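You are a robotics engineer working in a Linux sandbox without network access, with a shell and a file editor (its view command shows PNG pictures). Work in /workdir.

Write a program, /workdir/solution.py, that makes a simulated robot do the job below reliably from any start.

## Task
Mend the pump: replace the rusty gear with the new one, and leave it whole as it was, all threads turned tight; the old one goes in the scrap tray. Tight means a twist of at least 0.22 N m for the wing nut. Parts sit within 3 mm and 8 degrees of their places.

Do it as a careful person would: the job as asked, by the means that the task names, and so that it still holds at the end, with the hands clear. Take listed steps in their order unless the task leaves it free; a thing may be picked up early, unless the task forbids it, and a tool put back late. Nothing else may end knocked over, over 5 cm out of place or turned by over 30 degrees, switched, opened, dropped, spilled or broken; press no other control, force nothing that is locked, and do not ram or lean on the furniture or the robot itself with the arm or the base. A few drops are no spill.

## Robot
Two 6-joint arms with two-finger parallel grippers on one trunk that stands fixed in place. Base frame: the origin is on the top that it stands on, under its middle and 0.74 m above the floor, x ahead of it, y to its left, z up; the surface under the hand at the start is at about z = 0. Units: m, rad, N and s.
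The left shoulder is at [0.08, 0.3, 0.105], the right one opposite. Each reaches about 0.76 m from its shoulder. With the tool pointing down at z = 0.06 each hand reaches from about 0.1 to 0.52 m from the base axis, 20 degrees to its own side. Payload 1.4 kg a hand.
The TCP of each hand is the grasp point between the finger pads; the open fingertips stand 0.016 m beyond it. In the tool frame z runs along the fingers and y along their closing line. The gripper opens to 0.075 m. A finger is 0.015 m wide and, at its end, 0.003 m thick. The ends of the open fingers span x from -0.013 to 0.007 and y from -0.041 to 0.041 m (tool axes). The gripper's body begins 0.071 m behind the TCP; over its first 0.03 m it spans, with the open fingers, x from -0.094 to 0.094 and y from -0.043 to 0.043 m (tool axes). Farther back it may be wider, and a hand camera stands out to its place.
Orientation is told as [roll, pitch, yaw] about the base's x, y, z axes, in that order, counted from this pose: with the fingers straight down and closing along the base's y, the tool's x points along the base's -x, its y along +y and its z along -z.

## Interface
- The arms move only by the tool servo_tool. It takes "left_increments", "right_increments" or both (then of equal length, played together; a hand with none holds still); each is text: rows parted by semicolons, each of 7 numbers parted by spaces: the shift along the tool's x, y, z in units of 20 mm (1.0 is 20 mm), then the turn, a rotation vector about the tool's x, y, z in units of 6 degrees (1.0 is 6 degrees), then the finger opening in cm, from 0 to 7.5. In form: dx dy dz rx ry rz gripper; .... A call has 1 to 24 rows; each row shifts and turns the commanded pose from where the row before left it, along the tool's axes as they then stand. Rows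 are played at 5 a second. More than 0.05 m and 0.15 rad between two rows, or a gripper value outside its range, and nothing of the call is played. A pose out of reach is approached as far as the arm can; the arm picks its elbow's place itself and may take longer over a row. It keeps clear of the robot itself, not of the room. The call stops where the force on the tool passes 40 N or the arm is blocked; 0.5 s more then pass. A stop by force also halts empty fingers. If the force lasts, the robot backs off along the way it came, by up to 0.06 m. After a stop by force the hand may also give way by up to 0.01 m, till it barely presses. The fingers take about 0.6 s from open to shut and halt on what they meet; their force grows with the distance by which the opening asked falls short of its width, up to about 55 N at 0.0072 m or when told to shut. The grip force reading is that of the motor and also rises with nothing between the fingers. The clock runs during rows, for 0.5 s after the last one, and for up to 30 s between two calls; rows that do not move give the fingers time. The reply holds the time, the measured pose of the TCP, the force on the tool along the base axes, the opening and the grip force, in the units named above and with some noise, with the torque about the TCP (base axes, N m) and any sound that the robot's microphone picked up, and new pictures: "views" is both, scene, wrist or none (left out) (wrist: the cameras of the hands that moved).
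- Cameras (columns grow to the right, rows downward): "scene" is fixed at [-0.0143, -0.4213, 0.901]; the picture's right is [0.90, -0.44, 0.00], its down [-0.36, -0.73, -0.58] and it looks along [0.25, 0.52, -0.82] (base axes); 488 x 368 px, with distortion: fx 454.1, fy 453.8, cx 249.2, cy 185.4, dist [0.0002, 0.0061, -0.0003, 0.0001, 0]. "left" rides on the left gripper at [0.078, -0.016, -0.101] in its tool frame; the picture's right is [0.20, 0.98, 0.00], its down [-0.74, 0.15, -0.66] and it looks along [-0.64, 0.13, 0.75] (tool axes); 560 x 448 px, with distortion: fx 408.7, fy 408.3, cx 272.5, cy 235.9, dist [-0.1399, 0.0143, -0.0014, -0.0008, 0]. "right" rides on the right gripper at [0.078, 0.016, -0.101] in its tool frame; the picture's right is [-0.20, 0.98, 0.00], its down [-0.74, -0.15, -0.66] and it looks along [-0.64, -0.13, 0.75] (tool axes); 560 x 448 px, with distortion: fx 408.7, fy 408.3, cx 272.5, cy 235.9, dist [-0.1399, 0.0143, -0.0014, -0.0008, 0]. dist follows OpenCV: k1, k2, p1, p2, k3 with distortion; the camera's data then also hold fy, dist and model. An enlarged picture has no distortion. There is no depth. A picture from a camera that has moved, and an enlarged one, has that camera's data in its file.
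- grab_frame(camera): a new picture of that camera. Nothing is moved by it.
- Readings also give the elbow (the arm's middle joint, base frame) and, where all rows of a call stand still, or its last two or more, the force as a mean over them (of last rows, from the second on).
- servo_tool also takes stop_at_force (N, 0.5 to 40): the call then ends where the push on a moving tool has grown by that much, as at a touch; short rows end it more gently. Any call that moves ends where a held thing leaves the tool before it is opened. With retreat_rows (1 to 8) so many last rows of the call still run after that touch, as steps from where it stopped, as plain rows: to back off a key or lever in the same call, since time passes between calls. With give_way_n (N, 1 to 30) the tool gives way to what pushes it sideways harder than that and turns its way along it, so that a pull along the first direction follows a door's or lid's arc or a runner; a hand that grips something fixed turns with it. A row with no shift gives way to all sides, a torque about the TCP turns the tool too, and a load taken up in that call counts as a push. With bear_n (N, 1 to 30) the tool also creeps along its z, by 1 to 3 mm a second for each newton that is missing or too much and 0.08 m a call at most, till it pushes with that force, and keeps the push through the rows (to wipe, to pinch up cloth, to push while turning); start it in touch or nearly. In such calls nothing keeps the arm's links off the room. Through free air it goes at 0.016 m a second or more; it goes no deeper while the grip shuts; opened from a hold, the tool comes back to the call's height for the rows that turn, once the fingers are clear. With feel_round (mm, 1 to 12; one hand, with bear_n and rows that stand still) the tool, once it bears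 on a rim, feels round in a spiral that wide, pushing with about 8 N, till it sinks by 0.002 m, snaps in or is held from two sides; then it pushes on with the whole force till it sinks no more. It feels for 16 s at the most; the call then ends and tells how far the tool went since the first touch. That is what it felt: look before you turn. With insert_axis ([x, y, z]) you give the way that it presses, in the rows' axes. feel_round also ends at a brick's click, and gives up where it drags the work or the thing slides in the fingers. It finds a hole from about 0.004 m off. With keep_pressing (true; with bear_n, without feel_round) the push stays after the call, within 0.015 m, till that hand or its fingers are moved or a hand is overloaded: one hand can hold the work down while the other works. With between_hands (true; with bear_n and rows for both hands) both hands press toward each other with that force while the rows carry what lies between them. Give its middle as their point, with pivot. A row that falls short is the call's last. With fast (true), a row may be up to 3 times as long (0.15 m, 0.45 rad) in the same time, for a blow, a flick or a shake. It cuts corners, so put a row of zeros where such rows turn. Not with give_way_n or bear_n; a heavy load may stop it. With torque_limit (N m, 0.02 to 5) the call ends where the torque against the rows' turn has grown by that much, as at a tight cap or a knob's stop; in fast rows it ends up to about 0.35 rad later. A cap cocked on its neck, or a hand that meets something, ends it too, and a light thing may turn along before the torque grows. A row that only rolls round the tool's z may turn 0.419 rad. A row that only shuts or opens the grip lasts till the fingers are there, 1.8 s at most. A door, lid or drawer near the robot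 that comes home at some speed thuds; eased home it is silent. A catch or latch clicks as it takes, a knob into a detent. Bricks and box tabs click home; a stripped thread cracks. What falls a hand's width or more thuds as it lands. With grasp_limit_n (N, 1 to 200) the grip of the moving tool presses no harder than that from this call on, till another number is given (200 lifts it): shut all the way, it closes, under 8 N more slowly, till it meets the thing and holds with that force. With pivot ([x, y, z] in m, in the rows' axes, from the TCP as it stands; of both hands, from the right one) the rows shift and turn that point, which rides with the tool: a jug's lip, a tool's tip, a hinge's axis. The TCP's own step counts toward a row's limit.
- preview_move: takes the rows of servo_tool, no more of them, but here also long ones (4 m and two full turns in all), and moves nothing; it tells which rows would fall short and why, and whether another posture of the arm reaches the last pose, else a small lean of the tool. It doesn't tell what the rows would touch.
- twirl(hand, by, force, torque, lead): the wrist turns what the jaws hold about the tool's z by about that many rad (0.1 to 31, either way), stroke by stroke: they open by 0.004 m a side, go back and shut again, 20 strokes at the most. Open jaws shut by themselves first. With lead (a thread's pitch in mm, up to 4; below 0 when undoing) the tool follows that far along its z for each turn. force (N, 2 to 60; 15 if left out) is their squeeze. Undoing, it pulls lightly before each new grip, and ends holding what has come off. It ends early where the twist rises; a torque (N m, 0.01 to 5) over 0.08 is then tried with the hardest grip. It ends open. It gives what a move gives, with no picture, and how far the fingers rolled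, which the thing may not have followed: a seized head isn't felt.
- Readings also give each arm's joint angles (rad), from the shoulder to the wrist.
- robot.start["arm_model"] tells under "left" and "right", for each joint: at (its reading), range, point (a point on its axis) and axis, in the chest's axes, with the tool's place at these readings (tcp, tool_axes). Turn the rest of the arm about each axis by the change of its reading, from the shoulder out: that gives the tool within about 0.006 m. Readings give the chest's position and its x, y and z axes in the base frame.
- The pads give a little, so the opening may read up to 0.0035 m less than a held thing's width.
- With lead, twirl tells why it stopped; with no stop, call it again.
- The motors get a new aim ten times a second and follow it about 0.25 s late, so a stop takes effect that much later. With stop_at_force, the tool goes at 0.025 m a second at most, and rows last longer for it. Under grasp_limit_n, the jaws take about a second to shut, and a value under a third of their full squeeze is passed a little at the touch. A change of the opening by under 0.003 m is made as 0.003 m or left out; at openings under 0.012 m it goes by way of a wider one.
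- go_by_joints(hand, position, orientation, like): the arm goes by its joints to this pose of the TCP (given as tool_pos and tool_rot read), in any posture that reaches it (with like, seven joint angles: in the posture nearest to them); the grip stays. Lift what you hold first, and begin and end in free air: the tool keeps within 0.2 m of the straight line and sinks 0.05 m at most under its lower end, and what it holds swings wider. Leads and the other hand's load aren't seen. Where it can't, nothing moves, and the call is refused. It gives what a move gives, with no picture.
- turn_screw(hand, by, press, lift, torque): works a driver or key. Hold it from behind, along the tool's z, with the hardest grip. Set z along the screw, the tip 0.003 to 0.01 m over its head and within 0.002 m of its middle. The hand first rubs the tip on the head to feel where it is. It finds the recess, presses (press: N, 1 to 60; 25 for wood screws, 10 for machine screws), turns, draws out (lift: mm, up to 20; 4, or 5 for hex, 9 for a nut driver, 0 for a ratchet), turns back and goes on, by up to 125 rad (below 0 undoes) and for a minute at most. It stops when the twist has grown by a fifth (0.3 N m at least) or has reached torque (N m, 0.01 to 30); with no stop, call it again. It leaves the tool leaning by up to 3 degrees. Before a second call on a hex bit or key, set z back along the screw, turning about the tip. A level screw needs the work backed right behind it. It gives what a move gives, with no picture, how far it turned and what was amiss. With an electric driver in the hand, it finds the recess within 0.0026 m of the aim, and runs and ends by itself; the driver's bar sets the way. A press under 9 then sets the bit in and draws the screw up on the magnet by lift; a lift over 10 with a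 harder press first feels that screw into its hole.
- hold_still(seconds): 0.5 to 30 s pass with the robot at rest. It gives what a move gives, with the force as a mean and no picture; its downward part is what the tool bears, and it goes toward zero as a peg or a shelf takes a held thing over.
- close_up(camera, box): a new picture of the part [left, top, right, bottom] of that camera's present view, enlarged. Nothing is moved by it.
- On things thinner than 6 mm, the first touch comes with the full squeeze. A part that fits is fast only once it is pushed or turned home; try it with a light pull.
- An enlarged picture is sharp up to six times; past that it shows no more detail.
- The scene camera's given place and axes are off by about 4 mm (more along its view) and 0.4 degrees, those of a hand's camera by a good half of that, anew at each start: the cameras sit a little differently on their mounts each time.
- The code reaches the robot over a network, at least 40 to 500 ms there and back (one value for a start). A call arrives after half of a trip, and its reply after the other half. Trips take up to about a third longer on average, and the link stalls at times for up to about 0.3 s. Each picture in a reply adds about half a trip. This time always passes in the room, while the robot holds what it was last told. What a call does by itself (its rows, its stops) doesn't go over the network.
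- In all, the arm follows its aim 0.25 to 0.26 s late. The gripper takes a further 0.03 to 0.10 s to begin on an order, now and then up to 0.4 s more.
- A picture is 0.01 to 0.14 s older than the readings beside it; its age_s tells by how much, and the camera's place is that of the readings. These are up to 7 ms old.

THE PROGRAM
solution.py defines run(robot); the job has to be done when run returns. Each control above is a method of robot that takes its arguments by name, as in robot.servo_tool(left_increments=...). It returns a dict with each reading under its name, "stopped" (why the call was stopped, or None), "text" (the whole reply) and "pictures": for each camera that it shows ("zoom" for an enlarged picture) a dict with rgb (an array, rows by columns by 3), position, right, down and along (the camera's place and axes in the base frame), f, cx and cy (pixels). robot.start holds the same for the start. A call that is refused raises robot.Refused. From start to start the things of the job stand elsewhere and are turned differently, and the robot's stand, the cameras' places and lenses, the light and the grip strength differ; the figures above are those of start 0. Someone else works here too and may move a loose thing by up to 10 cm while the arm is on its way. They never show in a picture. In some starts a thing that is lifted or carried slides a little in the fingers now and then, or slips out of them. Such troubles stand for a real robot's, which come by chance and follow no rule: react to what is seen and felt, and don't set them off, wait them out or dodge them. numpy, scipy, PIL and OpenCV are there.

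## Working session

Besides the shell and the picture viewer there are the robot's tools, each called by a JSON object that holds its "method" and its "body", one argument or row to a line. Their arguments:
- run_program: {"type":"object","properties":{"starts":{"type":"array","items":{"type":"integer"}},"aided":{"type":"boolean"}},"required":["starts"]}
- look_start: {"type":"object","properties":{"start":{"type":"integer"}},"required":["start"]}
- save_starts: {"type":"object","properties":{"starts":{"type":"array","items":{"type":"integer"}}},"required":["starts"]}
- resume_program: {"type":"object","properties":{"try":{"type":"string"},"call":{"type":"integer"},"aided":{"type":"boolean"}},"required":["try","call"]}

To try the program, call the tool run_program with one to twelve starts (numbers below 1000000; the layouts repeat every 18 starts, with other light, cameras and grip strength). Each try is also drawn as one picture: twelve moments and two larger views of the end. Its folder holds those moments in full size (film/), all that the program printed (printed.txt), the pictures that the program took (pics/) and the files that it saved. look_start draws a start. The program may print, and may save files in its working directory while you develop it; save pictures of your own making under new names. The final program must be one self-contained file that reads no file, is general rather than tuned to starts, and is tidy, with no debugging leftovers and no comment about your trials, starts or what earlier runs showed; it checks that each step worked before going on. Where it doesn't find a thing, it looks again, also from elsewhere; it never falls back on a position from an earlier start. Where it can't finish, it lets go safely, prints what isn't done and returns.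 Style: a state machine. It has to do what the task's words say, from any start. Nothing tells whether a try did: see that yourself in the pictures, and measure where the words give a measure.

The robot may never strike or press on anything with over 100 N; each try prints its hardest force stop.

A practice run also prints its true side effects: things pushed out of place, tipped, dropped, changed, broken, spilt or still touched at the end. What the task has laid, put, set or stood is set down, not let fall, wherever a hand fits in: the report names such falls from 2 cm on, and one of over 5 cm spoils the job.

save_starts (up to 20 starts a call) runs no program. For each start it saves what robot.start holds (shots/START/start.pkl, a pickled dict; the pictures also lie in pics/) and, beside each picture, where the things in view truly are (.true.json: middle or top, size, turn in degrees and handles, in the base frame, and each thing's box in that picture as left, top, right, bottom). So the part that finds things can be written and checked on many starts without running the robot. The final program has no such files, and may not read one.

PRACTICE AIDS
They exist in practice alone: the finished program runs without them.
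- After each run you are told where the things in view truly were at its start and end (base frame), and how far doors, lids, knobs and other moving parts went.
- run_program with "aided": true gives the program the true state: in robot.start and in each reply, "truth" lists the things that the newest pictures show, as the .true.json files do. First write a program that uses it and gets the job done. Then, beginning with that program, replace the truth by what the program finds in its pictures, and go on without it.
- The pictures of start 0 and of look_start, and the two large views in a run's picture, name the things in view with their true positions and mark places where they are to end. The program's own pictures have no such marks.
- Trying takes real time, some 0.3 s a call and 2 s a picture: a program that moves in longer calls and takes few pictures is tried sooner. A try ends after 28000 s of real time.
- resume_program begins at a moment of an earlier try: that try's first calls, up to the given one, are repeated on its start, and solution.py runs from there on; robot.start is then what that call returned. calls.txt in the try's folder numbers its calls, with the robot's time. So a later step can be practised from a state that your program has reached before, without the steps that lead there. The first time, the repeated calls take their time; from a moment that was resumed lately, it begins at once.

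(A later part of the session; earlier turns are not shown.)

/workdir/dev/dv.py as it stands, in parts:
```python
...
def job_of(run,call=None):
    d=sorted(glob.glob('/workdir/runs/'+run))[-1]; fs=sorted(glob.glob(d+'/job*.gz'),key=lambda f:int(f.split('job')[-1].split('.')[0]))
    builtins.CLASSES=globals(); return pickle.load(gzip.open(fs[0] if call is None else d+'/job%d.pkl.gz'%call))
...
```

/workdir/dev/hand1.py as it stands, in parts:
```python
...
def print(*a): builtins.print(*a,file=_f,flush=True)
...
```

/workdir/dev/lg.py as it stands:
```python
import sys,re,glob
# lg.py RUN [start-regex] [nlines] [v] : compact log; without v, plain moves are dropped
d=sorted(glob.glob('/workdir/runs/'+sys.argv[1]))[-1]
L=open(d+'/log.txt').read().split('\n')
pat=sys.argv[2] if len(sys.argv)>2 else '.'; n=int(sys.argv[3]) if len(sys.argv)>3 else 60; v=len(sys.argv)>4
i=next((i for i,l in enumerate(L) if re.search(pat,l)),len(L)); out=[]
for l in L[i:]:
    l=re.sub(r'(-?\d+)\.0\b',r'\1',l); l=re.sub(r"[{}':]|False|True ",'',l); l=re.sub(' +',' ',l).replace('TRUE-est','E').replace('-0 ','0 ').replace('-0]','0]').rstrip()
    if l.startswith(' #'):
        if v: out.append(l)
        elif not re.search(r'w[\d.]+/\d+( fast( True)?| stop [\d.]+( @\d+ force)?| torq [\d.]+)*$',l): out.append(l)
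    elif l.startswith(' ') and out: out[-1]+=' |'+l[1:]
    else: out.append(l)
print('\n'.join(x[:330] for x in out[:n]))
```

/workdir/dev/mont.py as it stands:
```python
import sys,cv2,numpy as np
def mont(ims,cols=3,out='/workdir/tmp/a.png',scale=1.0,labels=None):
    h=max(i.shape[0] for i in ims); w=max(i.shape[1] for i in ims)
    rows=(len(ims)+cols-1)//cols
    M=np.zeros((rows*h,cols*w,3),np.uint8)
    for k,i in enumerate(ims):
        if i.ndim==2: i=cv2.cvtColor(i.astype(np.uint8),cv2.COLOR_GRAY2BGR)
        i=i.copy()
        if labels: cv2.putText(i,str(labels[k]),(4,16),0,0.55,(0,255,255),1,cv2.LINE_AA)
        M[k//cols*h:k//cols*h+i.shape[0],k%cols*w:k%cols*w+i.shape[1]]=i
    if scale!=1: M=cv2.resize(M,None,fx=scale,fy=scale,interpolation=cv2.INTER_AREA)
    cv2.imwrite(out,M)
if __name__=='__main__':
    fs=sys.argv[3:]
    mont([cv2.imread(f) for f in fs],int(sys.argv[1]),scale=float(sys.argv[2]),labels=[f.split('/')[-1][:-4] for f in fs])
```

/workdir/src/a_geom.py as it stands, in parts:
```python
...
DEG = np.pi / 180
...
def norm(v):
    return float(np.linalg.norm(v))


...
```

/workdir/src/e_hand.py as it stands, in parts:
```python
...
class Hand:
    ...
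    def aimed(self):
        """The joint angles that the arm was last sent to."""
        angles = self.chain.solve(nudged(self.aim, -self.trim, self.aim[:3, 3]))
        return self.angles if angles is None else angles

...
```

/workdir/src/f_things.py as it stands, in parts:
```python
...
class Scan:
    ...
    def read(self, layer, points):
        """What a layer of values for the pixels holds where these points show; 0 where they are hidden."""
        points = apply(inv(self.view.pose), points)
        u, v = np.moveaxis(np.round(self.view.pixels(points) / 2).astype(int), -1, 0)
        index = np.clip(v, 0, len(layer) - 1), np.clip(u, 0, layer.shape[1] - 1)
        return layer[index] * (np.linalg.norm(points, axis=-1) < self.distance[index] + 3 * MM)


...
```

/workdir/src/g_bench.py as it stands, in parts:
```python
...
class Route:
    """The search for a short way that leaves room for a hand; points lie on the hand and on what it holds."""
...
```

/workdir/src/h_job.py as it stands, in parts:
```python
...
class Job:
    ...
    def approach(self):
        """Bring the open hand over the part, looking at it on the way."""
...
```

```bash
cd /workdir; python3 dev/lg.py 022_start168 'DROP' 70 v | cut -c1-260
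```

```text
DROP new gear [18 -106.8 15.5]
 #40 l t136 n5 [206.9 62.5 74.6] y-11 t25.9 lag[-1.6 0.6 0.5] F[-1 -0.1 0.5] Tz0.03 w22.1/22
 #41 l t137 n2 [207.1 62.4 74] y-10.9 t26 lag[-1.4 0.5 -0.1] F[-0.3 -2.4 1] Tz0.02 w18.1/18
WEIGH new gear table E[-79.6 23.4 -28.4] dy-9 tilt90/17 it slipped out of the fingers
RECOVER new gear table E[-79.6 23.4 -28.4] dy-9 tilt90/17
 #42 l t138 n2 [206.7 62.2 74.5] y-10.9 t26.1 lag[-1.8 0.3 0.3] F[1.4 -2.7 0.4] Tz-0.03 w22.1/22
 #43 l t140 n4 [208.5 59.5 99] y-11 t26.2 lag[0 -2.3 -0.1] F[-0.2 0.7 -2.6] Tz-0.03 w22.1/22
CHOOSE new gear table E[-79.6 23.4 -28.4] dy-9 tilt90/17
SEARCH new gear table E[-79.6 23.4 -28.4] dy-9 tilt90/17
 #44 l t144 n11 [199.3 96.9 177.9] y-55.3 t5.7 lag[0.3 -1.4 1.6] F[-2 0.5 -1.7] Tz0.01 w0/0 |sight 0.66/582 [-0.2 0.5 0.3 0 0.1 0]
 #45 l t147 n10 [185.1 65 179.6] y4.2 t5.5 lag[0.3 -1.2 1.6] F[-0.1 0.5 -0.8] Tz-0.01 w0/0 |sight 0.65/680 [-0.7 -0.6 0.1 0.1 0.1 -0.1]
 #46 l t152 n19 [234.3 99.7 179.5] y-115.3 t5.5 lag[-0.1 -0.9 1.4] F[-1 0.9 -2.4] Tz0.05 w0/0 |sight 0.61/521 [0.9 0.7 -0.6 0.2 -0.2 0.3] |seek new gear [168.7 76 16.7] y-100.8 t89.4 T91 10.0s
CHOOSE new gear table E[1.1 1.1 1.7] dy-2 tilt90/91
APPROACH new gear table E[1.1 1.1 1.7] dy-2 tilt90/91
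 #48 l t170 n25 [197.2 392.6 179.8] y28.8 t8.7 lag[0 0.1 1.6] F[1.6 0 -0.6] Tz0.01 w0/0
 #50 r t181 n40 [139.4 80.7 110.6] y168 t0.2 lag[0.4 -1.4 -0.5] F[-1.3 -3.7 0.6] Tz-0.02 w25/25 |spot new gear 0.56/191 [-4.6 0.4 2.3 1.1 0.1 -1.5]
 #51 r t184 n11 [107.7 88.3 58.1] y166.4 t34.1 lag[0.9 -1.2 2.2] F[0 -0.5 1.1] Tz0.05 w25/25 |spot new gear 0.46/191 [0 -0.9 0.1 -0.6 -0.7 0]
TAKE new gear table E[5.5 0.8 -0.5] dy-1 tilt90/91
 #52 r t186 n1 [107.6 89 53.5] y166.6 t34.3 lag[0.9 0.3 -1.6] F[1.5 -4.8 -0.4] Tz0.02 w25/25
 #53 r t187 n1 [106.9 89.7 54.4] y166.3 t34.2 lag[0.2 1 -0.8] F[1.5 -0.6 0.5] Tz0.03 w25/25
 #54 r t190 n12 [105.8 89.4 25.3] y166.3 t34.5 lag[-0.9 0.7 0.1] F[-0.4 0.5 0.7] Tz-0.02 w25/25 stop 8 |spot new gear 0.45/190 [0.2 0.4 0.2 -0.1 -0.1 0.1]
 #56 r t192 n1 [106.6 88.6 23.6] y166.3 t34.5 lag[-0.2 -0.5 -1.7] F[0.1 1.8 0.2] Tz0.01 w25/25
 #57 r t193 n1 [106.9 88.5 23.6] y166.6 t34.4 lag[0 -0.6 -1.7] F[-1.3 3.2 -1.1] Tz0.01 w25/25
 #58 r t194 n1 [106 89.3 24.7] y166.9 t34.8 lag[-0.9 0.2 -0.6] F[0.6 0.1 -0.8] Tz0.01 w25/25
 #59 r t195 n2 [106.2 89.4 24.9] y166.7 t34.7 lag[-0.7 0.3 -0.4] F[-1.1 1.8 0] Tz0.02 w11.3/5
LIFT new gear table E[5.3 0.4 -0.6] dy-2 tilt90/91
 #60 r t198 n7 [105.5 92.3 48] y166.5 t34.6 lag[-0.7 3 -1.8] F[0.3 -0.3 -1.9] Tz-0.01 w11.3/5 |inhand 0.40/144 0.41/142 [0 -0.2 -0.4 -0.3 0 -0.3] E[5.1 0 -1.1] dy-2 tilt90/91
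CARRY new gear table E[5.1 0 -1.1] dy-2 tilt90/91
 #62 r t207 n29 [155.3 10.6 80.4] y73.9 t55.2 lag[-2.6 -3.3 -3.9] F[1.7 1.9 -0.2] Tz0.00 w11.3/5
SET_DOWN new gear table E[1.9 -4.4 -2.5] dy-1 tilt1/1 |inhand 0.25/70 0.26/67 [0.1 0 0 -0.4 0 -0.3] E[1.8 -4.3 -2.4] dy-1 tilt1/1
 #63 r t208 n1 [158.2 14.8 84.5] y71.8 t56.7 lag[0.4 0.9 0.1] F[0.2 -0.4 0.5] Tz0.02 w11.2/5
 #64 r t212 n15 [160.1 18 61.8] y71.6 t58 lag[2.2 4.1 6.4] F[0.2 1.2 -1.9] Tz0.03 w11.2/5 stop 4 @13 force
 #65 r t214 n4 [161.6 22.4 61.4] y71.6 t59.4 lag[3.8 8.4 6.4] F[0 1.7 1.2] Tz0.03 w11.2/5 stop 8 @4 force
RELEASE new gear table E[2 -3 -1.9] dy-1 tilt4/3
 #66 r t215 n1 [161.6 18.5 62.7] y71.4 t58.2 lag[3.8 4.6 1.3] F[-0.3 0.8 -3.2] Tz-0.02 w11.2/5
 #67 r t216 n2 [161.1 19.7 63.9] y71.7 t58.4 lag[3.3 5.7 2.5] F[1.1 0.8 -1.3] Tz0.01 w25.2/25
 #68 r t219 n7 [161.4 20.3 119.8] y71.8 t59.2 lag[3.6 6.3 5.5] F[-0.4 0.5 -2.9] Tz0.05 w25.2/25 |spot new gear 0.22/30 [-0.3 0.7 0.7 0 0 0]
WEIGH new gear table E[1.2 -2.6 0.5] dy-1 tilt0/0 the new gear is not where it was
RECOVER new gear table E[1.2 -2.6 0.5] dy-1 tilt0/0
 #69 r t220 n2 [161.5 20.3 120] y71.8 t59.4 lag[3.7 6.3 5.7] F[-0.3 0.5 -1.4] Tz-0.02 w25.2/25
 #70 r t222 n4 [161 20.2 145.1] y71.9 t59.3 lag[3.3 6.2 5.8] F[-0.3 0.3 -2.4] Tz0.02 w25.2/25
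CHOOSE new gear table E[1.2 -2.6 0.5] dy-1 tilt0/0
SEARCH new gear table E[1.2 -2.6 0.5] dy-1 tilt0/0
 #71 r t226 n15 [148.5 -18.1 177.1] y72.3 t4.3 lag[-1.3 0.6 -0.1] F[-0.9 -1.8 -1.9] Tz0.03 w0/0 |sight 0.67/569 [0.8 -0.9 -0.1 -0.1 0.1 -0.2]
 #72 r t230 n10 [184.2 -8.3 179.8] y132 t3.3 lag[-0.9 0 0.7] F[-0.5 -0.7 -0.5] Tz-0.06 w0/0 |sight 0.62/700 [1.4 -0.3 0.1 -0.1 -0.2 -0.2]
 #74 r t238 n26 [126.9 10.1 179.5] y12.4 t3 lag[0.5 -0.3 0.4] F[1.2 1.7 0.5] Tz0.02 w0/0 |sight 0.64/606 [-0.3 0 0 0.2 0.2 0] |seek new gear [158 17.7 60.9] y106.5 t21.5 T159 15.4s
CHOOSE new gear table E[-2.9 -1.3 2.3] dy0 tilt0/159
APPROACH new gear table E[-2.9 -1.3 2.3] dy0 tilt0/159
WEIGH new gear table E[-2.9 -1.3 2.3] dy0 tilt0/159 row 5 steps farther than a row can; nothing moved
RECOVER new gear table E[-2.9 -1.3 2.3] dy0 tilt0/159
 #76 r t257 n2 [126.1 10.4 179.6] y12.3 t3.3 lag[0.1 0 0.6] F[0 -0.3 -1] Tz0.03 w51.7/52
 #77 r t259 n4 [125.5 8.7 202.7] y11.9 t8.7 lag[-0.3 -0.6 -1.2] F[-0.3 0 -0.9] Tz0.04 w51.7/52
CHOOSE new gear table E[-2.9 -1.3 2.3] dy0 tilt0/159
APPROACH new gear table E[-2.9 -1.3 2.3] dy0 tilt0/159
WEIGH new gear table E[-2.9 -1.3 2.3] dy0 tilt0/159 row 6 steps farther than a row can; nothing moved
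RECOVER new gear table E[-2.9 -1.3 2.3] dy0 tilt0/159
 #79 l t262 n2 [196.9 392.7 180] y28.9 t8.7 lag[-0.3 0.2 1.8] F[-0.7 -0.2 -0.9] Tz0.00 w44.2/44
 #80 l t264 n4 [197.5 392.1 204] y28.4 t15.6 lag[1.4 0.2 1] F[0.2 0.2 -1.4] Tz-0.02 w44.2/44
CHOOSE new gear table E[-2.9 -1.3 2.3] dy0 tilt0/159
SEARCH new gear table E[-2.9 -1.3 2.3] dy0 tilt0/159
WEIGH new gear table E[-2.9 -1.3 2.3] dy0 tilt0/159 row 1 steps farther than a row can; nothing moved
RECOVER new gear table E[-2.9 -1.3 2.3] dy0 tilt0/159
 #83 l t271 n2 [208.1 127.1 184.1] y-50.1 t7 lag[-0.6 -2.1 1.7] F[-1.9 3 -2.2] Tz-0.01 w44.2/44
 #84 l t273 n4 [211.4 136.5 204.3] y-50 t11.4 lag[3.4 6.4 -2.9] F[3.4 1.6 -13.8] Tz0.20 w43.9/44
CHOOSE new gear table E[-2.9 -1.3 2.3] dy0 tilt0/159
SEARCH new gear table E[-2.9 -1.3 2.3] dy0 tilt0/159
 #85 l t275 n9 [203.4 126 208.5] y-51.1 t12.4 lag[0 0 0] F[2.5 3.9 -0.8] Tz-0.01 w0/0 left hand out of reach, approached as far as the arm can row 3 (row 3 the arm would meet the other arm; short by 0.011 m and 0.052 rad) the left forearm leant on something, u
 #86 l t277 n11 [203.7 126.2 208.5] y-50.4 t12.4 lag[0 0 0] F[3.6 4.3 -0.8] Tz-0.04 w0/0 left hand out of reach, approached as far as the arm can row 1 (row 1 the arm would meet the other arm; short by 0.015 m and 0.087 rad) the left forearm leant on something
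 #87 l t278 n13 [203.9 126.3 208.5] y-50.4 t12.4 lag[0 0 0] F[2.7 3.7 -0.8] Tz-0.05 w0/0 left hand out of reach, approached as far as the arm can row 1 (row 1 the arm would meet the other arm; short by 0.005 m and 0.122 rad) the left forearm leant on something
CHOOSE new gear table E[-3.3 11.3 11.8] dy6 tilt0/34
```

```bash
cd /workdir; cat src/d_arm.py; cat src/c_models.py
```

```text
# ---------------------------------------------------------------- the arms

class Chain:
    """Kinematics of one arm (a swivel, three parallel hinges, a side hinge and a roll) from its description."""

    def __init__(self, start, hand):
        model, chest = start['arm_model'][hand], np.array(start['chest position'])
        self.joints = [i for i, axis in enumerate(model['axis']) if norm(axis) > 0.5]
        self.rest, self.limits = np.array(model['at'])[self.joints], np.array(model['range'])[self.joints]
        self.points, self.axes = np.array(model['point'])[self.joints] + chest, unit(model['axis'])[self.joints]
        u, _, v = np.linalg.svd(np.array(model['tool_axes']).T)
        self.tool = frame(model['tcp'] + chest, u @ v)
        askew = np.arcsin(self.axes[5] @ self.axes[3]) * np.sign(np.cross(self.axes[5], self.axes[4]) @ self.axes[3])
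        square = nudged(np.eye(4), np.r_[0, 0, 0, self.axes[4] * askew], self.points[4])
        self.axes[5], self.points[5] = square[:3, :3] @ self.axes[5], apply(square, self.points[5])
        self.tool, self.rest[4] = square @ self.tool, self.rest[4] + askew
        self.base = self.points[0] * (1, 1, 0)
        self.wrist = self.points[5] + self.axes[5] * ((self.points[4] - self.points[5]) @ self.axes[5])
        side = self.axes[4] * np.sign(self.axes[4, 0])
        self.wrist_axes = np.array([side, self.axes[1], np.cross(side, self.axes[1])]).T

    def forward(self, q):
        """The tool's pose, its Jacobian and the joints' places."""
        R, t, axes, points = np.eye(3), np.zeros(3), [], []
        for axis, point, angle in zip(self.axes, self.points, q - self.rest):
            axes.append(R @ axis)
            points.append(R @ point + t)
            step = turn(axis * angle)
            t, R = t + R @ (point - step @ point), R @ step
        pose, axes, points = frame(t, R) @ self.tool, np.array(axes), np.array(points)
        return pose, np.vstack([np.cross(axes, pose[:3, 3] - points).T, axes.T]), points

    def bearing(self, point):
        return float(np.arctan2(point[1] - self.base[1], point[0] - self.base[0]))

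    def in_plane(self, point):
        return complex(norm((point - self.base)[:2]), point[2])

    def solve(self, pose):
        """Joint angles for a pose, elbow up and whatever the limits; None if it is too far away."""
        move = pose @ inv(self.tool)
        wrist = apply(move, self.wrist)
        swivel = self.bearing(wrist) - self.bearing(self.wrist)
        R = self.wrist_axes.T @ about_z(-swivel) @ move[:3, :3] @ self.wrist_axes
        pitch, side, roll = np.arctan2(R[0, 2], R[2, 2]), np.arcsin(np.clip(-R[1, 2], -1, 1)), np.arctan2(R[1, 0], R[1, 1])
        shoulder, elbow, hinge = (self.in_plane(point) for point in self.points[1:4])
        upper, fore = elbow - shoulder, hinge - elbow
        span = self.in_plane(wrist) - (self.in_plane(self.wrist) - hinge) * np.exp(-1j * pitch) - shoulder
        cosine = (abs(upper) ** 2 + abs(span) ** 2 - abs(fore) ** 2) / (2 * abs(upper) * abs(span))
        if abs(cosine) > 0.995:
            return None
        lifted = abs(upper) * np.exp(1j * (np.angle(span) + np.arccos(cosine)))
        first, second = np.angle(upper / lifted), np.angle(fore / (span - lifted))
        signs = np.sign([self.axes[0, 2], 1, 1, 1, self.axes[4, 0], self.axes[5, 2]])
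        return self.rest + signs * (swivel, first, second - first, pitch - second, side, roll)

    def slack(self, q):
        """How far the tightest joint is from its end, in rad; below 0 if out of reach."""
        return -1.0 if q is None else float(np.minimum(q - self.limits[:, 0], self.limits[:, 1] - q).min())

    def room(self, pose):
        return self.slack(self.solve(pose))


def tool_pose(position, yaw, lean=0.0):
    """Fingers down and turned by yaw; lean tips them away from the hand's camera."""
    return frame(position, about_z(yaw) @ about_y(-lean) @ FINGERS_DOWN)


def measure_mount(picture, tool, opening):
    """Where a hand's camera truly sits in the tool frame, from the fingers' outline in its picture."""
    view, fingers = View(picture), finger_model(opening)
    view.pose = inv(tool) @ view.pose
    view.hidden[int(0.83 * view.height):] = True
    start, _ = slide(view, fingers, np.eye(4), 9 * MM)
    fit = refine(view, fingers, start, spread(3, 0.2), reaches=(14, 8, 4, 2.5, 2.5), prior=np.eye(4))
    return inv(fit.pose) @ view.pose, fit.score
# ---------------------------------------------------------------- the things, in millimetres

TABLE, RED, BRASS, DULL_BRASS = (111, 140, 121), (150, 45, 25), (185, 145, 45), (125, 95, 30)
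ALLOY, DULL_ALLOY, BLACK, IRON = (180, 180, 188), (105, 115, 112), (25, 25, 32), (54, 54, 53)
STEEL, BRIGHT, YELLOW, ORANGE = (195, 197, 203), (230, 230, 235), (205, 170, 30), (230, 170, 75)
PAPER = (225, 220, 205)
RUST, GREY, MIRRORED, HOLE = (120, 65, 20), (145, 142, 150), (95, 120, 104), (35, 40, 38)


def disc(x, y, radius, sides=24):
    angles = np.arange(sides) * 2 * np.pi / sides
    return (np.c_[np.cos(angles), np.sin(angles)] * radius * 1.004 + (x, y)) * MM


def slab(length, width, radius):
    angles = np.linspace(0, np.pi / 2, 6)
    return np.vstack([np.c_[np.cos(angles + k * np.pi / 2), np.sin(angles + k * np.pi / 2)] * radius
                      + np.multiply(signs, (length / 2 - radius, width / 2 - radius))
                      for k, signs in enumerate([(1, 1), (-1, 1), (-1, -1), (1, -1)])]) * MM


def solid(outline, z0, z1, *colours, **options):
    return Prism(outline, z0 * MM, z1 * MM, *colours, **options)


def box(x0, x1, y0, y1):
    (x0, x1), (y0, y1) = sorted((x0, x1)), sorted((y0, y1))
    return np.array([(x1, y1), (x0, y1), (x0, y0), (x1, y0)]) * MM


# A finger's cross-sections from its tip back (tool z, x from and to, inner and outer face): as much of it as the
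# hand's camera sees, and all of it.
FINGER = [(14.6, -5.1, 6.3, 0.1, 2.8), (-9.5, -25.8, 6.3, 0.4, 7.1), (-56.7, -59, 6.8, 3.7, 25.4), (-72, -60, 10, 3.7, 25.4)]
WHOLE_FINGER = [(14.6, -5.5, 6.5, 0.1, 2.8), (-9.5, -30, 7, 0.4, 7.5), (-51, -95, 8, 3, 26), (-72, -95, 10, 3, 26)]


def finger_model(*openings, sections=FINGER):
    """The fingers at an opening, or the room that they sweep between two."""
    model, inner, outer = [], min(openings) / MM / 2, max(openings) / MM / 2
    for side in (-1, 1):
        rings = [(z, box(x0, x1, side * (inner + y0), side * (outer + y1))) for z, x0, x1, y0, y1 in sections]
        for (z1, upper), (z0, lower), weight, spacing in zip(rings, rings[1:], (1, 1, 0), (0.5, 1.5, 9)):
            model.append(solid(lower, z0, z1, (40, 42, 42), upper=upper, weight=weight, spacing=spacing * MM))
    return model


def hide(view, model, pose, margin):
    """Mark the pixels that a model covers, and a margin round them, as hidden."""
    mask = np.zeros(view.hidden.shape, np.uint8)
    for prism in model:
        corners = apply(inv(view.pose) @ pose, np.vstack([prism.low, prism.high]))
        if corners[:, 2].min() > 0.01:
            cv2.fillConvexPoly(mask, cv2.convexHull(np.round(view.pixels(corners)).astype(np.int32)), 1)
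    view.hidden |= cv2.dilate(mask, cv2.getStructuringElement(cv2.MORPH_ELLIPSE, (2 * margin + 1,) * 2)) > 0


STUDS, DRIVE, IDLER = (-62, 62), -15, 15
STUD_TOP, PITCH, TOOTH = 103 * MM, 1.25 * MM, 36 * DEG
CASE = slab(150, 55.8, 10.5)


def mark(x, radius, z, colour=HOLE):
    """A hole, drawn as a dark spot on the face that it is in."""
    return solid(disc(x, 0, radius, 20), z, z + 0.1, colour, spacing=1.1 * MM)


def body_model():
    """What stays of the pump when it is stripped; x runs along it, from the drive gear to the idler."""
    model = [solid(slab(198.7, 88.3, 3), 0, 9.2, IRON, BLACK), solid(CASE, 9.2, 55, RED, weight=0.7),
             solid(disc(DRIVE, 0, 5.9, 16), 55, 99, (35, 36, 50), BLACK, weight=0.6)]
    model += [mark(x, 18.7, 55, (50, 12, 10)) for x in (DRIVE, IDLER)]
    for side, x in zip((-1, 1), STUDS):
        port = frame((0, 0, 25.5 * MM), about_x(-side * np.pi / 2))
        model += [solid(disc(0, 0, 9.9, 6), 28, 35, BRASS, place=port, weight=0.4),
                  solid(disc(0, 0, 7.9, 12), 35, 45.4, YELLOW, place=port),
                  solid(disc(x, 0, 4, 12), 55, 101.8, (120, 110, 110), weight=0),
                  solid(disc(x, 0, 2.95, 12), 101.8, STUD_TOP / MM, BRIGHT, spacing=0.8 * MM)]
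        model += [solid(disc(88.1 * side, y, 4.8, 12), 9.2, 15, STEEL) for y in (-32, 32)]
    return model


def gear_model(*colours, **options):
    fine = dict(spacing=1.2 * MM, **options)
    tooth = np.array([(10.5, -2), (14, -2.35), (17.6, -0.8), (17.6, 0.8), (14, 2.35), (10.5, 2)]) * MM
    return [solid(disc(0, 0, 11.2, 20), 20, 37.8, *colours, **fine), solid(disc(0, 0, 5.9, 16), 0, 63.3, *colours, **fine),
            solid(disc(0, 0, 5.9, 16), 63.3, 65, *colours, upper=disc(0, 0, 4.7, 16), **fine),
            *(solid(tooth, 20, 37.8, *colours, place=flat(0, 0, 0, k * TOOTH), **fine) for k in range(10))]


def plate_model():
    return [solid(CASE, 0, 8, ORANGE, DULL_BRASS), *(mark(x, 5.1, 8) for x in STUDS), *(mark(x, 6.6, 8) for x in (DRIVE, IDLER))]


def cover_model():
    return [solid(CASE, 0, 22, ALLOY, DULL_ALLOY), solid(disc(IDLER, 0, 11.5), 22, 27, ALLOY, weight=0),
            solid(disc(DRIVE, 0, 11.9), 22, 26.4, BLACK, weight=1.5), *(mark(x, 4.5, 22) for x in STUDS)]


def tumbled_cover_model():
    block = solid(CASE, 0, 22, ALLOY, (140, 140, 142), stress=(0.7, 1.6, 1.3))
    return [block, *cover_model()[1:], *(mark(x, 4.5, -0.1) for x in STUDS), *(mark(x, 6.2, -0.1) for x in (DRIVE, IDLER))]


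def ring(outer, inner, *rest, **options):
    sector = np.vstack([disc(0, 0, outer)[:3], disc(0, 0, inner)[[2, 0]]])
    return [solid(sector, *rest, place=flat(0, 0, 0, k * 30 * DEG), **options) for k in range(12)]


def washer_model(*colours, **options):
    return ring(11.05, 4.7, 1, 7, *colours, spacing=0.8 * MM, **options)


def nut_model():
    wing, brass = np.array([(8, 0.2), (18.6, 12.8), (18.4, 18.9), (11.8, 20.1), (6.7, 8.4)]) * MM, (150, 118, 35)
    fine = dict(spacing=MM, stress=(0.6, 1.2, 1.2))
    return ring(8, 3.8, 0.5, 9.1, brass, **fine) + [
        solid(wing, -1.75, 1.75, brass, place=frame(R=about_z(yaw) @ about_x(np.pi / 2)), **fine) for yaw in (0, np.pi)]


def tray_model():
    walls = [box(side * 71, side * 75, -54, 54) for side in (-1, 1)] + [box(-74, 74, side * 51, side * 55) for side in (-1, 1)]
    return [solid(box(-72, 72, -52, 52), 0, 4, YELLOW, weight=0), *(solid(wall, 0, 35, YELLOW, spacing=2.5 * MM) for wall in walls)]


def leaflet_model():
    board = solid(box(-210, 210, -96, -92), 0, 265, PAPER, upper=box(-210, 210, 40, 44), spacing=6 * MM)
    return [board, solid(box(-210, 210, -92, 96), 0, 3, (150, 150, 145), weight=0)]


def shell(model, spacing):
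    """Points all over a model, about that far apart or as far as those of its own edges."""
    points = []
    for prism in model:
        step = max(spacing, prism.spacing)
        high, low = (np.vstack([rim[::round(step / prism.spacing)], corners[::-(-len(corners) // 8)]])
                     for rim, corners in zip(prism.rims, (prism.high, prism.low)))
        points += [np.linspace(low, high, int(norm(high[0] - low[0]) / step / 1.5) + 2),
                   np.linspace(high, high.mean(0), 4)[1:, ::2], np.linspace(low, low.mean(0), 4)[1:, ::2]]
    return np.vstack([group.reshape(-1, 3) for group in points])


@functools.lru_cache(maxsize=None)
def hand_shell(*openings):
    """Points on what of a hand may touch something: fingers, body, camera and wrist."""
    fingers = finger_model(*openings, sections=WHOLE_FINGER)
    blocks = [solid(box(-96, 10, -45, 45), -110, -70, BLACK), solid(box(58, 97, -36, 36), -125, -82, BLACK)]
    return np.vstack([shell(fingers[::3], 4 * MM), shell(fingers[1::3] + fingers[2::3], 6 * MM), shell(blocks, 10 * MM),
                      shell([solid(box(-100, 40, -50, 50), -220, -110, BLACK)], 20 * MM)])
```

```bash
cd /workdir; cat dev/dv.py; ls runs/022_start168/ | head -40; grep -n "row .* steps" -B3 runs/022_start165/log.txt | cut -c1-250 | head -20; grep -n "row .* steps" -B6 runs/022_start167/log.txt | cut -c1-250 | head; grep -n "row .* steps" -B8 runs/022_start171/log.txt | cut -c1-250 | head -30
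```

```text
import pickle, sys, json, glob, time
for _f in sorted(glob.glob('/workdir/src/[a-y]_*.py')): exec(compile(open(_f).read(),_f,'exec'))
sys.path.insert(0,'/workdir/dev')
from mont import mont
np.set_printoptions(precision=4, suppress=True, linewidth=170)
def overlay(view,bodies,s=1,box=None,cols=((0,255,0),(255,0,255),(0,255,255),(255,255,0)),clip=True):
    im=cv2.resize(view.rgb[:,:,::-1],None,fx=s,fy=s,interpolation=cv2.INTER_CUBIC)
    for k,(m,p) in enumerate(bodies):
        o=Outline(view,m,p,bodies[:k]+bodies[k+1:],most=3000,clip=clip)
        for u in o.at(p): cv2.circle(im,tuple(np.round(((u+.5)*s-.5)*16).astype(int)),10,cols[k%len(cols)],-1,cv2.LINE_AA,4)
    if box is not None: im=im[max(0,int(box[1]*s)):int(box[3]*s),max(0,int(box[0]*s)):int(box[2]*s)]
    return im
from scipy.spatial import cKDTree
def calibrate(items,d,free,iters=5,reach=(6,4,3,2.5,2.5),dprior=3.0,verbose=True):
    """items: dicts view, build(d)->model, pose, doubt, pivot, group (shared correction in the model's outer frame), others"""
    d=dict(d); n=len(free)
    for it in items: it.setdefault('prior',it['pose'].copy())
    for k in range(iters):
        rc=reach[min(k,len(reach)-1)]
        groups={}
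        for i,it in enumerate(items): groups.setdefault(it.get('group',i),len(groups))
        N=n+6*len(groups); A=np.zeros((N,N)); b=np.zeros(N); tot=[]; done=set()
        for i,it in enumerate(items):
            v,pose=it['view'],it['pose']; ot=it.get('others',())
            o=Outline(v,it['build'](d),pose,ot,most=5000)
            if len(o)<8: continue
            off,w=o.matches(pose,rc); here=o.at(pose); c=apply(pose,it['pivot'])
            J=np.zeros((len(o),N)); g=n+6*groups[it.get('group',i)]
            for j,st in enumerate(np.eye(6)*1e-5): J[:,g+j]=((o.at(nudged(pose,st,c))-here)*o.normals).sum(1)/1e-5
            key=np.c_[here,o.normals[:,0]**2*8,o.normals[:,0]*o.normals[:,1]*16,o.owner*50,o.points*1500]
            for j,f in enumerate(free):
                e=dict(d); e[f]+=.15; o2=Outline(v,it['build'](e),pose,ot,most=5000); h2=o2.at(pose)
                dist,ix=cKDTree(np.c_[h2,o2.normals[:,0]**2*8,o2.normals[:,0]*o2.normals[:,1]*16,o2.owner*50,o2.points*1500]).query(key)
                nn=unit(o.normals+o2.normals[ix]*np.sign((o.normals*o2.normals[ix]).sum(1))[:,None])
                x=((h2[ix]-here)*nn).sum(1)/.15; J[:,j]=np.where((dist<6)&(np.abs(x)<8),x,0)
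            w=w/(1+(off/(.35*rc))**2)**2/4
            A+=J.T@(J*w[:,None]); b+=J.T@(w*off); tot.append((o.scores([pose],.8)[0],np.sqrt((w*off**2).sum()/w.sum())))
            if g not in done:
                done.add(g); S=np.diag(1/np.array(it['doubt'])**2); A[g:g+6,g:g+6]+=S
                b[g:g+6]+=S@np.r_[apply(it['prior'],it['pivot'])-c,gap(pose,it['prior'])[3:]]
        A[:n,:n]+=np.eye(n)/dprior**2; A+=np.eye(N)*1e-9
        x=np.linalg.solve(A,b)
        for j,f in enumerate(free): d[f]+=np.clip(x[j],-3,3)
        for i,it in enumerate(items):
            g=n+6*groups[it.get('group',i)]; it['pose']=nudged(it['pose'],x[g:g+6],apply(it['pose'],it['pivot']))
        if verbose: print(k,np.mean(tot,0))
    sd=np.sqrt(np.diag(np.linalg.inv(A))[:n])
    print({f:'%.2f+-%.2f'%(d[f],s) for f,s in zip(free,sd)})
    return d
def readT(r,h): return frame(r[h+'_tool_pos'],Rotation.from_euler('xyz',r[h+'_tool_rot']).as_matrix()@FINGERS_DOWN)
class Fake:
    def __init__(s,start): s.start=start
_START=pickle.load(open('/workdir/shots/1/start.pkl','rb'))
def load(run):
    d=sorted(glob.glob('/workdir/runs/'+run))[-1]; L=pickle.load(open(d+'/log.pkl','rb'))
    return [e for e in L if 'picture' in e], L[-1]
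def ev(e):
    p=dict(e['picture']); p['rgb']=cv2.imdecode(p['rgb'],1); v=View(p); v.pose=e['pose']@e['mount']; v.hidden[int(.83*v.height):]=True; hide(v,finger_model(e['width']),e['pose'],4); return v
_H=[]
def bench_of(e):
    if not _H: _H.extend(Hand(Fake(_START),s) for s in ('right','left'))
    B=Bench(_H)
    for t,(pose,place) in zip((B.pump,B.tray,*B.parts),e['things']):
        t.pose=pose
        if place: t.place=place
    return B
def crop(v,im,X,half,s):
    u=v.project(np.array(X)); x,y=int(np.clip(u[0],half,v.width-half)),int(np.clip(u[1],half,v.height-half))
    return im[int((y-half)*s):int((y+half)*s),int((x-half)*s):int((x+half)*s)]
def pair(v,model,pose,X,half=90,s=2):
    return [crop(v,cv2.resize(v.rgb[:,:,::-1],None,fx=s,fy=s,interpolation=cv2.INTER_CUBIC),X,half,s),crop(v,overlay(v,[(model,pose)],s),X,half,s)]

import builtins,gzip
def job_of(run,call=None):
    d=sorted(glob.glob('/workdir/runs/'+run))[-1]; fs=sorted(glob.glob(d+'/job*.gz'),key=lambda f:int(f.split('job')[-1].split('.')[0]))
    builtins.CLASSES=globals(); return pickle.load(gzip.open(fs[0] if call is None else d+'/job%d.pkl.gz'%call))
def show(T): return '(%.0f %.0f %.0f)'%tuple(T[:3,3]*1e3)
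calls.txt
film
film.png
job105.pkl.gz
job110.pkl.gz
job115.pkl.gz
job117.pkl.gz
job121.pkl.gz
job125.pkl.gz
job129.pkl.gz
job133.pkl.gz
job137.pkl.gz
job141.pkl.gz
job145.pkl.gz
job149.pkl.gz
job41.pkl.gz
job68.pkl.gz
job75.pkl.gz
job78.pkl.gz
job82.pkl.gz
job89.pkl.gz
job92.pkl.gz
job95.pkl.gz
job98.pkl.gz
log.pkl
log.txt
pics
printed.txt
solution.py
890- #533 r t1369 n9 [290.8 -291.8 108.6] y74.2 t31.8 lag[4.0 5.7 -3.1] F[0.6 -0.4 -6.3] Tz0.00 w56.0/49  
891-    inhand 0.35/70 0.36/71 [0.1 -0.0 -0.6 -0.1 0.2 0.0] TRUE-est[7.8 -0.2 -1.3] dy-178 tilt88/88
892-CARRY cover table TRUE-est[7.8 -0.2 -1.3] dy-178 tilt88/88
893:WEIGH cover table TRUE-est[5.8 2.8 57.7] dy140 tilt84/88 row 1 steps farther than a row can; nothing moved
983-    spot cover 0.25/191 [-1.2 1.7 0.0 0.0 0.0 -0.0]
984- #575 l t1610 n2 [285.6 315.9 57.4] y-70.3 t41.3 lag[-0.1 0.0 -0.9] F[-2.9 0.3 0.4] Tz-0.04 w55.9/49   stops so far: 3, the hardest at 53 N
985-LIFT cover table TRUE-est[-1.1 2.1 -0.0] dy-49 tilt90/90
986- #576 l t1613 n9 [290.1 309.0 80.5] y-68.9 t38.6 lag[4.5 -6.9 -6.9] F[1.2 0.0 -6.7] Tz-0.04 w55.9/49   stops so far: 3, the hardest at 53 N
987-    inhand 0.04/158 0.22/159 [0.0 0.0 0.0 0.0 0.0 0.0] TRUE-est[-0.9 2.3 -1.6] dy177 tilt87/87
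988-CARRY cover table TRUE-est[-0.9 2.3 -1.6] dy177 tilt87/87
989:WEIGH cover table TRUE-est[-1.9 0.3 36.4] dy-157 tilt85/87 row 1 steps farther than a row can; nothing moved
883- #495 r t1522 n1 [82.4 154.0 47.4] y22.1 t10.1 lag[0.0 0.5 -0.7] F[-1.4 -6.2 -0.9] Tz-0.01 w49.7/50  
884- #496 r t1525 n12 [81.4 149.8 30.4] y22.3 t9.5 lag[-0.9 -3.7 12.3] F[-0.8 -3.7 0.0] Tz0.02 w49.5/50 {'stop': 8.0} 
885-WEIGH wing nut table TRUE-est[0.5 -1.6 1.0] dy1 tilt118/118 the fingers met something on the way down
886-RECOVER wing nut table TRUE-est[0.5 -1.6 1.0] dy1 tilt118/118
887- #497 r t1526 n2 [81.4 149.8 30.4] y22.3 t9.5 lag[-0.9 -3.7 12.3] F[-0.3 -2.1 -0.7] Tz0.02 w49.5/50  
888- #498 r t1528 n4 [80.9 154.7 54.0] y22.2 t10.1 lag[-1.4 1.2 10.9] F[-0.3 -3.3 -1.3] Tz0.05 w49.7/50  
889-CHOOSE wing nut table TRUE-est[0.5 -1.6 1.0] dy1 tilt118/118
890-SEARCH wing nut table TRUE-est[0.5 -1.6 1.0] dy1 tilt118/118
891:WEIGH wing nut table TRUE-est[0.5 -1.6 1.0] dy1 tilt118/118 row 1 steps farther than a row can; nothing moved
--
942- #535 r t1632 n2 [85.3 148.2 18.4] y-157.2 t0.8 lag[0.0 0.1 -0.0] F[0.3 2.3 2.7] Tz-0.05 w50.1/50   right hand out of reach, approached as far as the arm can: row 2 (row 2: the arm would meet the robot's body; short by 0.001 m and 0.052 rad)
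943- #536 r t1633 n5 [85.3 148.2 18.4] y-157.2 t0.8 lag[-0.0 0.1 12.0] F[0.9 1.6 3.2] Tz-0.06 w50.1/50 {'stop': 4.0} 
944- #537 r t1634 n1 [85.3 148.2 18.4] y-157.2 t0.8 lag[-0.0 0.1 14.0] F[-0.2 2.4 2.8] Tz-0.02 w50.1/50  
945- #538 r t1636 n2 [85.0 151.2 18.1] y-156.7 t0.4 lag[-0.4 3.1 13.7] F[-0.1 -1.2 0.3] Tz-0.03 w37.3/30  
946-LIFT wing nut table TRUE-est[3.1 -1.8 0.4] dy-8 tilt118/118
947- #539 r t1639 n10 [84.1 152.6 53.1] y-153.3 t2.9 lag[-1.3 2.1 10.1] F[-1.3 0.5 -2.1] Tz0.02 w37.3/30  
948-    inhand 0.36/118 0.41/110 [-0.4 -0.0 -0.4 -0.0 -0.1 -0.0] TRUE-est[1.4 -1.2 -1.0] dy-4 tilt118/118
949-CARRY wing nut table TRUE-est[1.4 -1.2 -1.0] dy-4 tilt118/118
950:WEIGH wing nut table TRUE-est[-15.6 21.8 25.0] dy-4 tilt117/118 row 1 steps farther than a row can; nothing moved
951-RECOVER wing nut table TRUE-est[-15.6 21.8 25.0] dy-4 tilt117/118
952-CARRY wing nut table TRUE-est[3.3 -0.5 -0.5] dy-4 tilt117/118
953:WEIGH wing nut table TRUE-est[2.3 -0.5 -0.5] dy-4 tilt117/118 row 1 steps farther than a row can; nothing moved
954-RECOVER wing nut table TRUE-est[2.3 -0.5 -0.5] dy-4 tilt117/118
955-CARRY wing nut table TRUE-est[3.5 -0.7 -1.4] dy-4 tilt117/118
956:WEIGH wing nut table TRUE-est[3.5 -0.7 -1.4] dy-4 tilt117/118 row 1 steps farther than a row can; nothing moved
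957-RECOVER wing nut table TRUE-est[3.5 -0.7 -1.4] dy-4 tilt117/118
958-CARRY wing nut table TRUE-est[3.6 -0.7 -1.3] dy-4 tilt117/118
959:WEIGH wing nut table TRUE-est[2.6 -0.7 -1.3] dy-4 tilt117/118 row 1 steps farther than a row can; nothing moved
960-RECOVER wing nut table TRUE-est[2.6 -0.7 -1.3] dy-4 tilt117/118
961-CARRY wing nut table TRUE-est[2.6 -0.6 -1.3] dy-4 tilt117/118
```

```bash
cd /workdir; sed -n 72,90p runs/022_start168/calls.txt | cut -c1-900
```

```text
72 229.9 s servo_tool
73 236.7 s servo_tool
74 238.0 s servo_tool
75 257.1 s servo_tool
76 258.8 s servo_tool
77 261.8 s servo_tool
78 263.5 s servo_tool
79 269.0 s servo_tool
80 270.9 s servo_tool
81 272.6 s servo_tool
82 274.8 s servo_tool
83 276.7 s servo_tool
84 278.5 s servo_tool
85 305.2 s servo_tool
86 307.0 s servo_tool
87 308.7 s servo_tool
88 310.6 s servo_tool
89 312.3 s servo_tool
90 314.2 s servo_tool
```

```bash
cd /workdir; export OMP_NUM_THREADS=1; cat > tmp/rw.py <<'E'
exec(open('/workdir/dev/dv.py').read())
class R:
    class Refused(Exception): pass
    def servo_tool(s,**k):
        rows=np.array([[float(x) for x in r.split()] for key in k if 'increments' in key for r in k[key].split(';')])
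        print(np.c_[np.linalg.norm(rows[:,:3],axis=1)*20,np.linalg.norm(rows[:,3:6],axis=1)*6*DEG].T.round(2)); raise s.Refused()
j=job_of('022_start168',75); j.robot=R()
for h in j.hands: h.robot=j.robot
_rows=Route.rows
def rows(s,end):
    w=_rows(s,end); print('start',s.hand.aimed.round(2),'end',end.round(2)); print(np.array(w).round(2)[:9]); return w
Route.rows=rows
try: j.approach()
except R.Refused: pass
E
python3 tmp/rw.py
```

```text
[[10.14 10.28 10.26 10.25 51.07 18.  ]
 [ 0.02  0.03  0.03  0.03  0.08  0.05]]
```

```bash
cd /workdir; for s in 162 163 169 171 173 175; do echo == $s; grep -nE "DROP|no hand can|GIVEN|had to be pushed|seek" runs/022_start$s/log.txt | grep -B1 -A0 -E "no hand can|GIVEN|pushed" | grep -v '^--' | sed 's/TRUE-est/E/; s/\.0\b//g' | cut -c1-150 | uniq -f1 | head -24; done
```

```text
== 162
302:    seek wing nut [306.7 185.8 0] y162.3 t0 T0 4.3s
313:WEIGH wing nut  E[-21.4 18.8 -20.1] dy-12 tilt0/0 it had to be pushed
323:    seek wing nut [305 169.6 0] y150.2 t0 T0 2.8s
338:WEIGH wing nut  E[-14.3 -14.2 -20.1] dy32 tilt0/0 it had to be pushed
348:    seek wing nut [309.1 188.3 0] y3 t0 T0 2.0s
361:WEIGH wing nut  E[-19.3 16.4 -20.1] dy-19 tilt0/0 it had to be pushed
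371:    seek wing nut [308.6 170.7 0] y164 t0 T0 2.7s
386:WEIGH wing nut  E[2.2 -16.2 -20.1] dy-17 tilt0/0 it had to be pushed
396:    seek wing nut [319.8 190.2 0] y146.8 t0 T0 3.2s
408:WEIGH wing nut  E[-25 71.5 -20.1] dy-29 tilt0/0 it had to be pushed
485:    seek wing nut [170.4 58.2 11.4] y57.7 t62 T118 2.9s
499:WEIGH wing nut  E[6 -22.3 -18.6] dy-1 tilt90/118 it had to be pushed
822:    seek wing nut [205.5 49.5 9.2] y70.8 t0 T0 2.0s
824:WEIGH wing nut  E[0 0.3 0.6] dy-1 tilt0/0 no hand can move it
834:    seek wing nut [204.8 49.6 10.9] y-109.1 t0 T0 9.2s
836:WEIGH wing nut  E[0.7 0.2 -1] dy-1 tilt0/0 no hand can move it
849:    seek wing nut [200.4 52.5 20.6] y71.8 t62 T118 9.3s
851:WEIGH wing nut  E[-3.4 0.1 4.2] dy-2 tilt0/118 no hand can move it
864:    seek wing nut [205.4 49.2 9.2] y71.4 t0 T0 8.0s
866:WEIGH wing nut  E[0.1 0.6 0.6] dy-2 tilt0/0 no hand can move it
870:LAB wing nut GIVEN UP
== 163
497:    seek wing nut [147.8 283.1 0] y1.1 t0 T0 6.2s
499:WEIGH wing nut  E[0.1 -0.1 -0.2] dy-1 tilt0/0 no hand can move it
507:    seek wing nut [147.7 283.1 0] y0.9 t0 T0 5.5s
509:WEIGH wing nut  E[0.2 -0 -0.2] dy-1 tilt0/0 no hand can move it
520:    seek wing nut [147.6 283.2 0] y1.1 t0 T0 5.7s
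522:WEIGH wing nut  E[0.2 -0.1 -0.2] dy-1 tilt0/0 no hand can move it
567:    seek wing nut [146 284.2 -0.4] y-0.2 t0 T0 18.2s
569:WEIGH wing nut  E[1.9 -1.2 0.2] dy1 tilt0/0 no hand can move it
573:LAB wing nut GIVEN UP
999:    seek cover [201 381.9 0] y179.8 t0 T0 22.5s
1007:LAB cover GIVEN UP
== 169
337:    seek wing nut [412.8 135.4 0.5] y-178.3 t0 T0 8.6s
339:WEIGH wing nut  E[2.9 -0.7 -0.7] dy0 tilt0/0 no hand can move it
349:    seek wing nut [415.1 135 1.4] y-177.2 t0 T0 6.5s
351:WEIGH wing nut  E[0.6 -0.3 -1.5] dy-1 tilt0/0 no hand can move it
364:    seek wing nut [416.1 134.9 -0.1] y3.3 t0 T0 7.7s
366:WEIGH wing nut  E[-0.4 -0.2 -0.1] dy-1 tilt0/0 no hand can move it
386:    seek wing nut [415.3 134.8 1.4] y-177 t0 T0 14.1s
388:WEIGH wing nut  E[0.4 -0.1 -1.6] dy-1 tilt0/0 no hand can move it
392:LAB wing nut GIVEN UP
== 171
412:    seek wing nut [379.9 239 8] y-106.7 t90 T90 9.0s
423:WEIGH wing nut  E[-12.5 25.8 -21] dy14 tilt118/90 it had to be pushed
573:    seek wing nut [380 87.6 8.3] y-146.6 t84.7 T85 9.4s
587:WEIGH wing nut  E[16.5 -15.1 -22.2] dy-73 tilt118/85 it had to be pushed
597:    seek wing nut [339.3 152 11.4] y139.9 t62 T118 3.4s
610:WEIGH wing nut  E[-0.5 15 -18.6] dy-17 tilt90/118 it had to be pushed
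620:    seek wing nut [326 128.7 7.1] y122.5 t85.9 T94 2.2s
622:WEIGH wing nut  E[-0.5 0.1 1.6] dy1 tilt90/94 no hand can move it
632:    seek wing nut [325.6 128.9 8.9] y122 t85.8 T94 7.8s
634:WEIGH wing nut  E[-0.1 -0.1 -0.2] dy1 tilt90/94 no hand can move it
647:    seek wing nut [325.5 129 8.1] y121.9 t87.4 T93 8.1s
649:WEIGH wing nut  E[-0.1 -0.2 0.4] dy1 tilt90/93 no hand can move it
653:LAB wing nut GIVEN UP
730:    seek wing nut [167.8 -53.7 11.4] y-6.5 t62 T118 5.4s
743:WEIGH wing nut  E[28.4 -35.5 -19.6] dy9 tilt118/118 it had to be pushed
899:    seek wing nut [70.9 150.1 9.8] y109.6 t77.6 T78 2.2s
915:WEIGH wing nut  E[-1.1 1.7 -25] dy1 tilt118/78 it had to be pushed
== 173
305:    seek wing nut [238.8 -79.3 10.3] y-48.8 t62 T118 3.3s
319:WEIGH wing nut  E[53.6 13.4 -18.6] dy-69 tilt118/118 it had to be pushed
813:    seek washer [342.7 137.2 86.3] y-75 t6 T6 4.8s
815:WEIGH washer  E[-0 -0.2 -1.2] dy0 tilt0/6 no hand can move it
839:    seek washer [342.9 137.3 86.5] y51.9 t6.3 T6 8.2s
841:WEIGH washer  E[-0.1 -0.3 -1.5] dy0 tilt0/6 no hand can move it
868:    seek washer [342.7 137.1 86] y85.6 t5.5 T5 10.6s
870:WEIGH washer  E[0 -0.1 -1] dy-0 tilt0/5 no hand can move it
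883:    seek washer [470.2 3.9 40.6] y-12 t44.4 T44 7.4s
897:WEIGH washer  E[-65.3 -18.5 -54.4] dy0 tilt33/44 it had to be pushed
907:    seek washer [394.4 24.2 4.9] y-154.7 t31.9 T32 5.0s
909:WEIGH washer  E[0.6 -0.5 0.7] dy0 tilt33/32 no hand can move it
910:LAB washer GIVEN UP
== 175
269:    seek wing nut [388.7 131.6 3.7] y-122.7 t39.1 T39 9.0s
281:WEIGH wing nut  E[1.3 -13.1 -21.6] dy-13 tilt0/39 it had to be pushed
325:    seek wing nut [171 -42.1 0] y46.5 t0 T0 3.3s
327:WEIGH wing nut  E[1.3 -0.6 -0.1] dy0 tilt0/0 no hand can move it
337:    seek wing nut [171.1 -42 0] y46.6 t0 T0 13.0s
339:WEIGH wing nut  E[1.3 -0.7 -0.1] dy0 tilt0/0 no hand can move it
352:    seek wing nut [171.4 -42.3 1.2] y-132.9 t0 T0 12.0s
364:WEIGH wing nut  E[-6.8 -4.3 -21.3] dy-3 tilt0/0 it had to be pushed
```

```bash
cd /workdir; python3 dev/lg.py 022_start166 'LIFT new gear table E.*tilt90' 22 v | cut -c1-260; python3 dev/lg.py 022_start171 '#535' 16 v | cut -c1-330
```

```text
 #535 r t1632 n2 [85.3 148.2 18.4] y-157.2 t0.8 lag[0 0.1 0] F[0.3 2.3 2.7] Tz-0.05 w50.1/50 right hand out of reach, approached as far as the arm can row 2 (row 2 the arm would meet the robots body; short by 0.001 m and 0.052 rad)
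 #536 r t1633 n5 [85.3 148.2 18.4] y-157.2 t0.8 lag[0 0.1 12] F[0.9 1.6 3.2] Tz-0.06 w50.1/50 stop 4
 #537 r t1634 n1 [85.3 148.2 18.4] y-157.2 t0.8 lag[0 0.1 14] F[-0.2 2.4 2.8] Tz-0.02 w50.1/50
 #538 r t1636 n2 [85 151.2 18.1] y-156.7 t0.4 lag[-0.4 3.1 13.7] F[-0.1 -1.2 0.3] Tz-0.03 w37.3/30
LIFT wing nut table E[3.1 -1.8 0.4] dy-8 tilt118/118
 #539 r t1639 n10 [84.1 152.6 53.1] y-153.3 t2.9 lag[-1.3 2.1 10.1] F[-1.3 0.5 -2.1] Tz0.02 w37.3/30 |inhand 0.36/118 0.41/110 [-0.4 0 -0.4 0 -0.1 0] E[1.4 -1.2 -1] dy-4 tilt118/118
CARRY wing nut table E[1.4 -1.2 -1] dy-4 tilt118/118
WEIGH wing nut table E[-15.6 21.8 25] dy-4 tilt117/118 row 1 steps farther than a row can; nothing moved
RECOVER wing nut table E[-15.6 21.8 25] dy-4 tilt117/118
CARRY wing nut table E[3.3 -0.5 -0.5] dy-4 tilt117/118
WEIGH wing nut table E[2.3 -0.5 -0.5] dy-4 tilt117/118 row 1 steps farther than a row can; nothing moved
RECOVER wing nut table E[2.3 -0.5 -0.5] dy-4 tilt117/118
CARRY wing nut table E[3.5 -0.7 -1.4] dy-4 tilt117/118
WEIGH wing nut table E[3.5 -0.7 -1.4] dy-4 tilt117/118 row 1 steps farther than a row can; nothing moved
RECOVER wing nut table E[3.5 -0.7 -1.4] dy-4 tilt117/118
CARRY wing nut table E[3.6 -0.7 -1.3] dy-4 tilt117/118
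```

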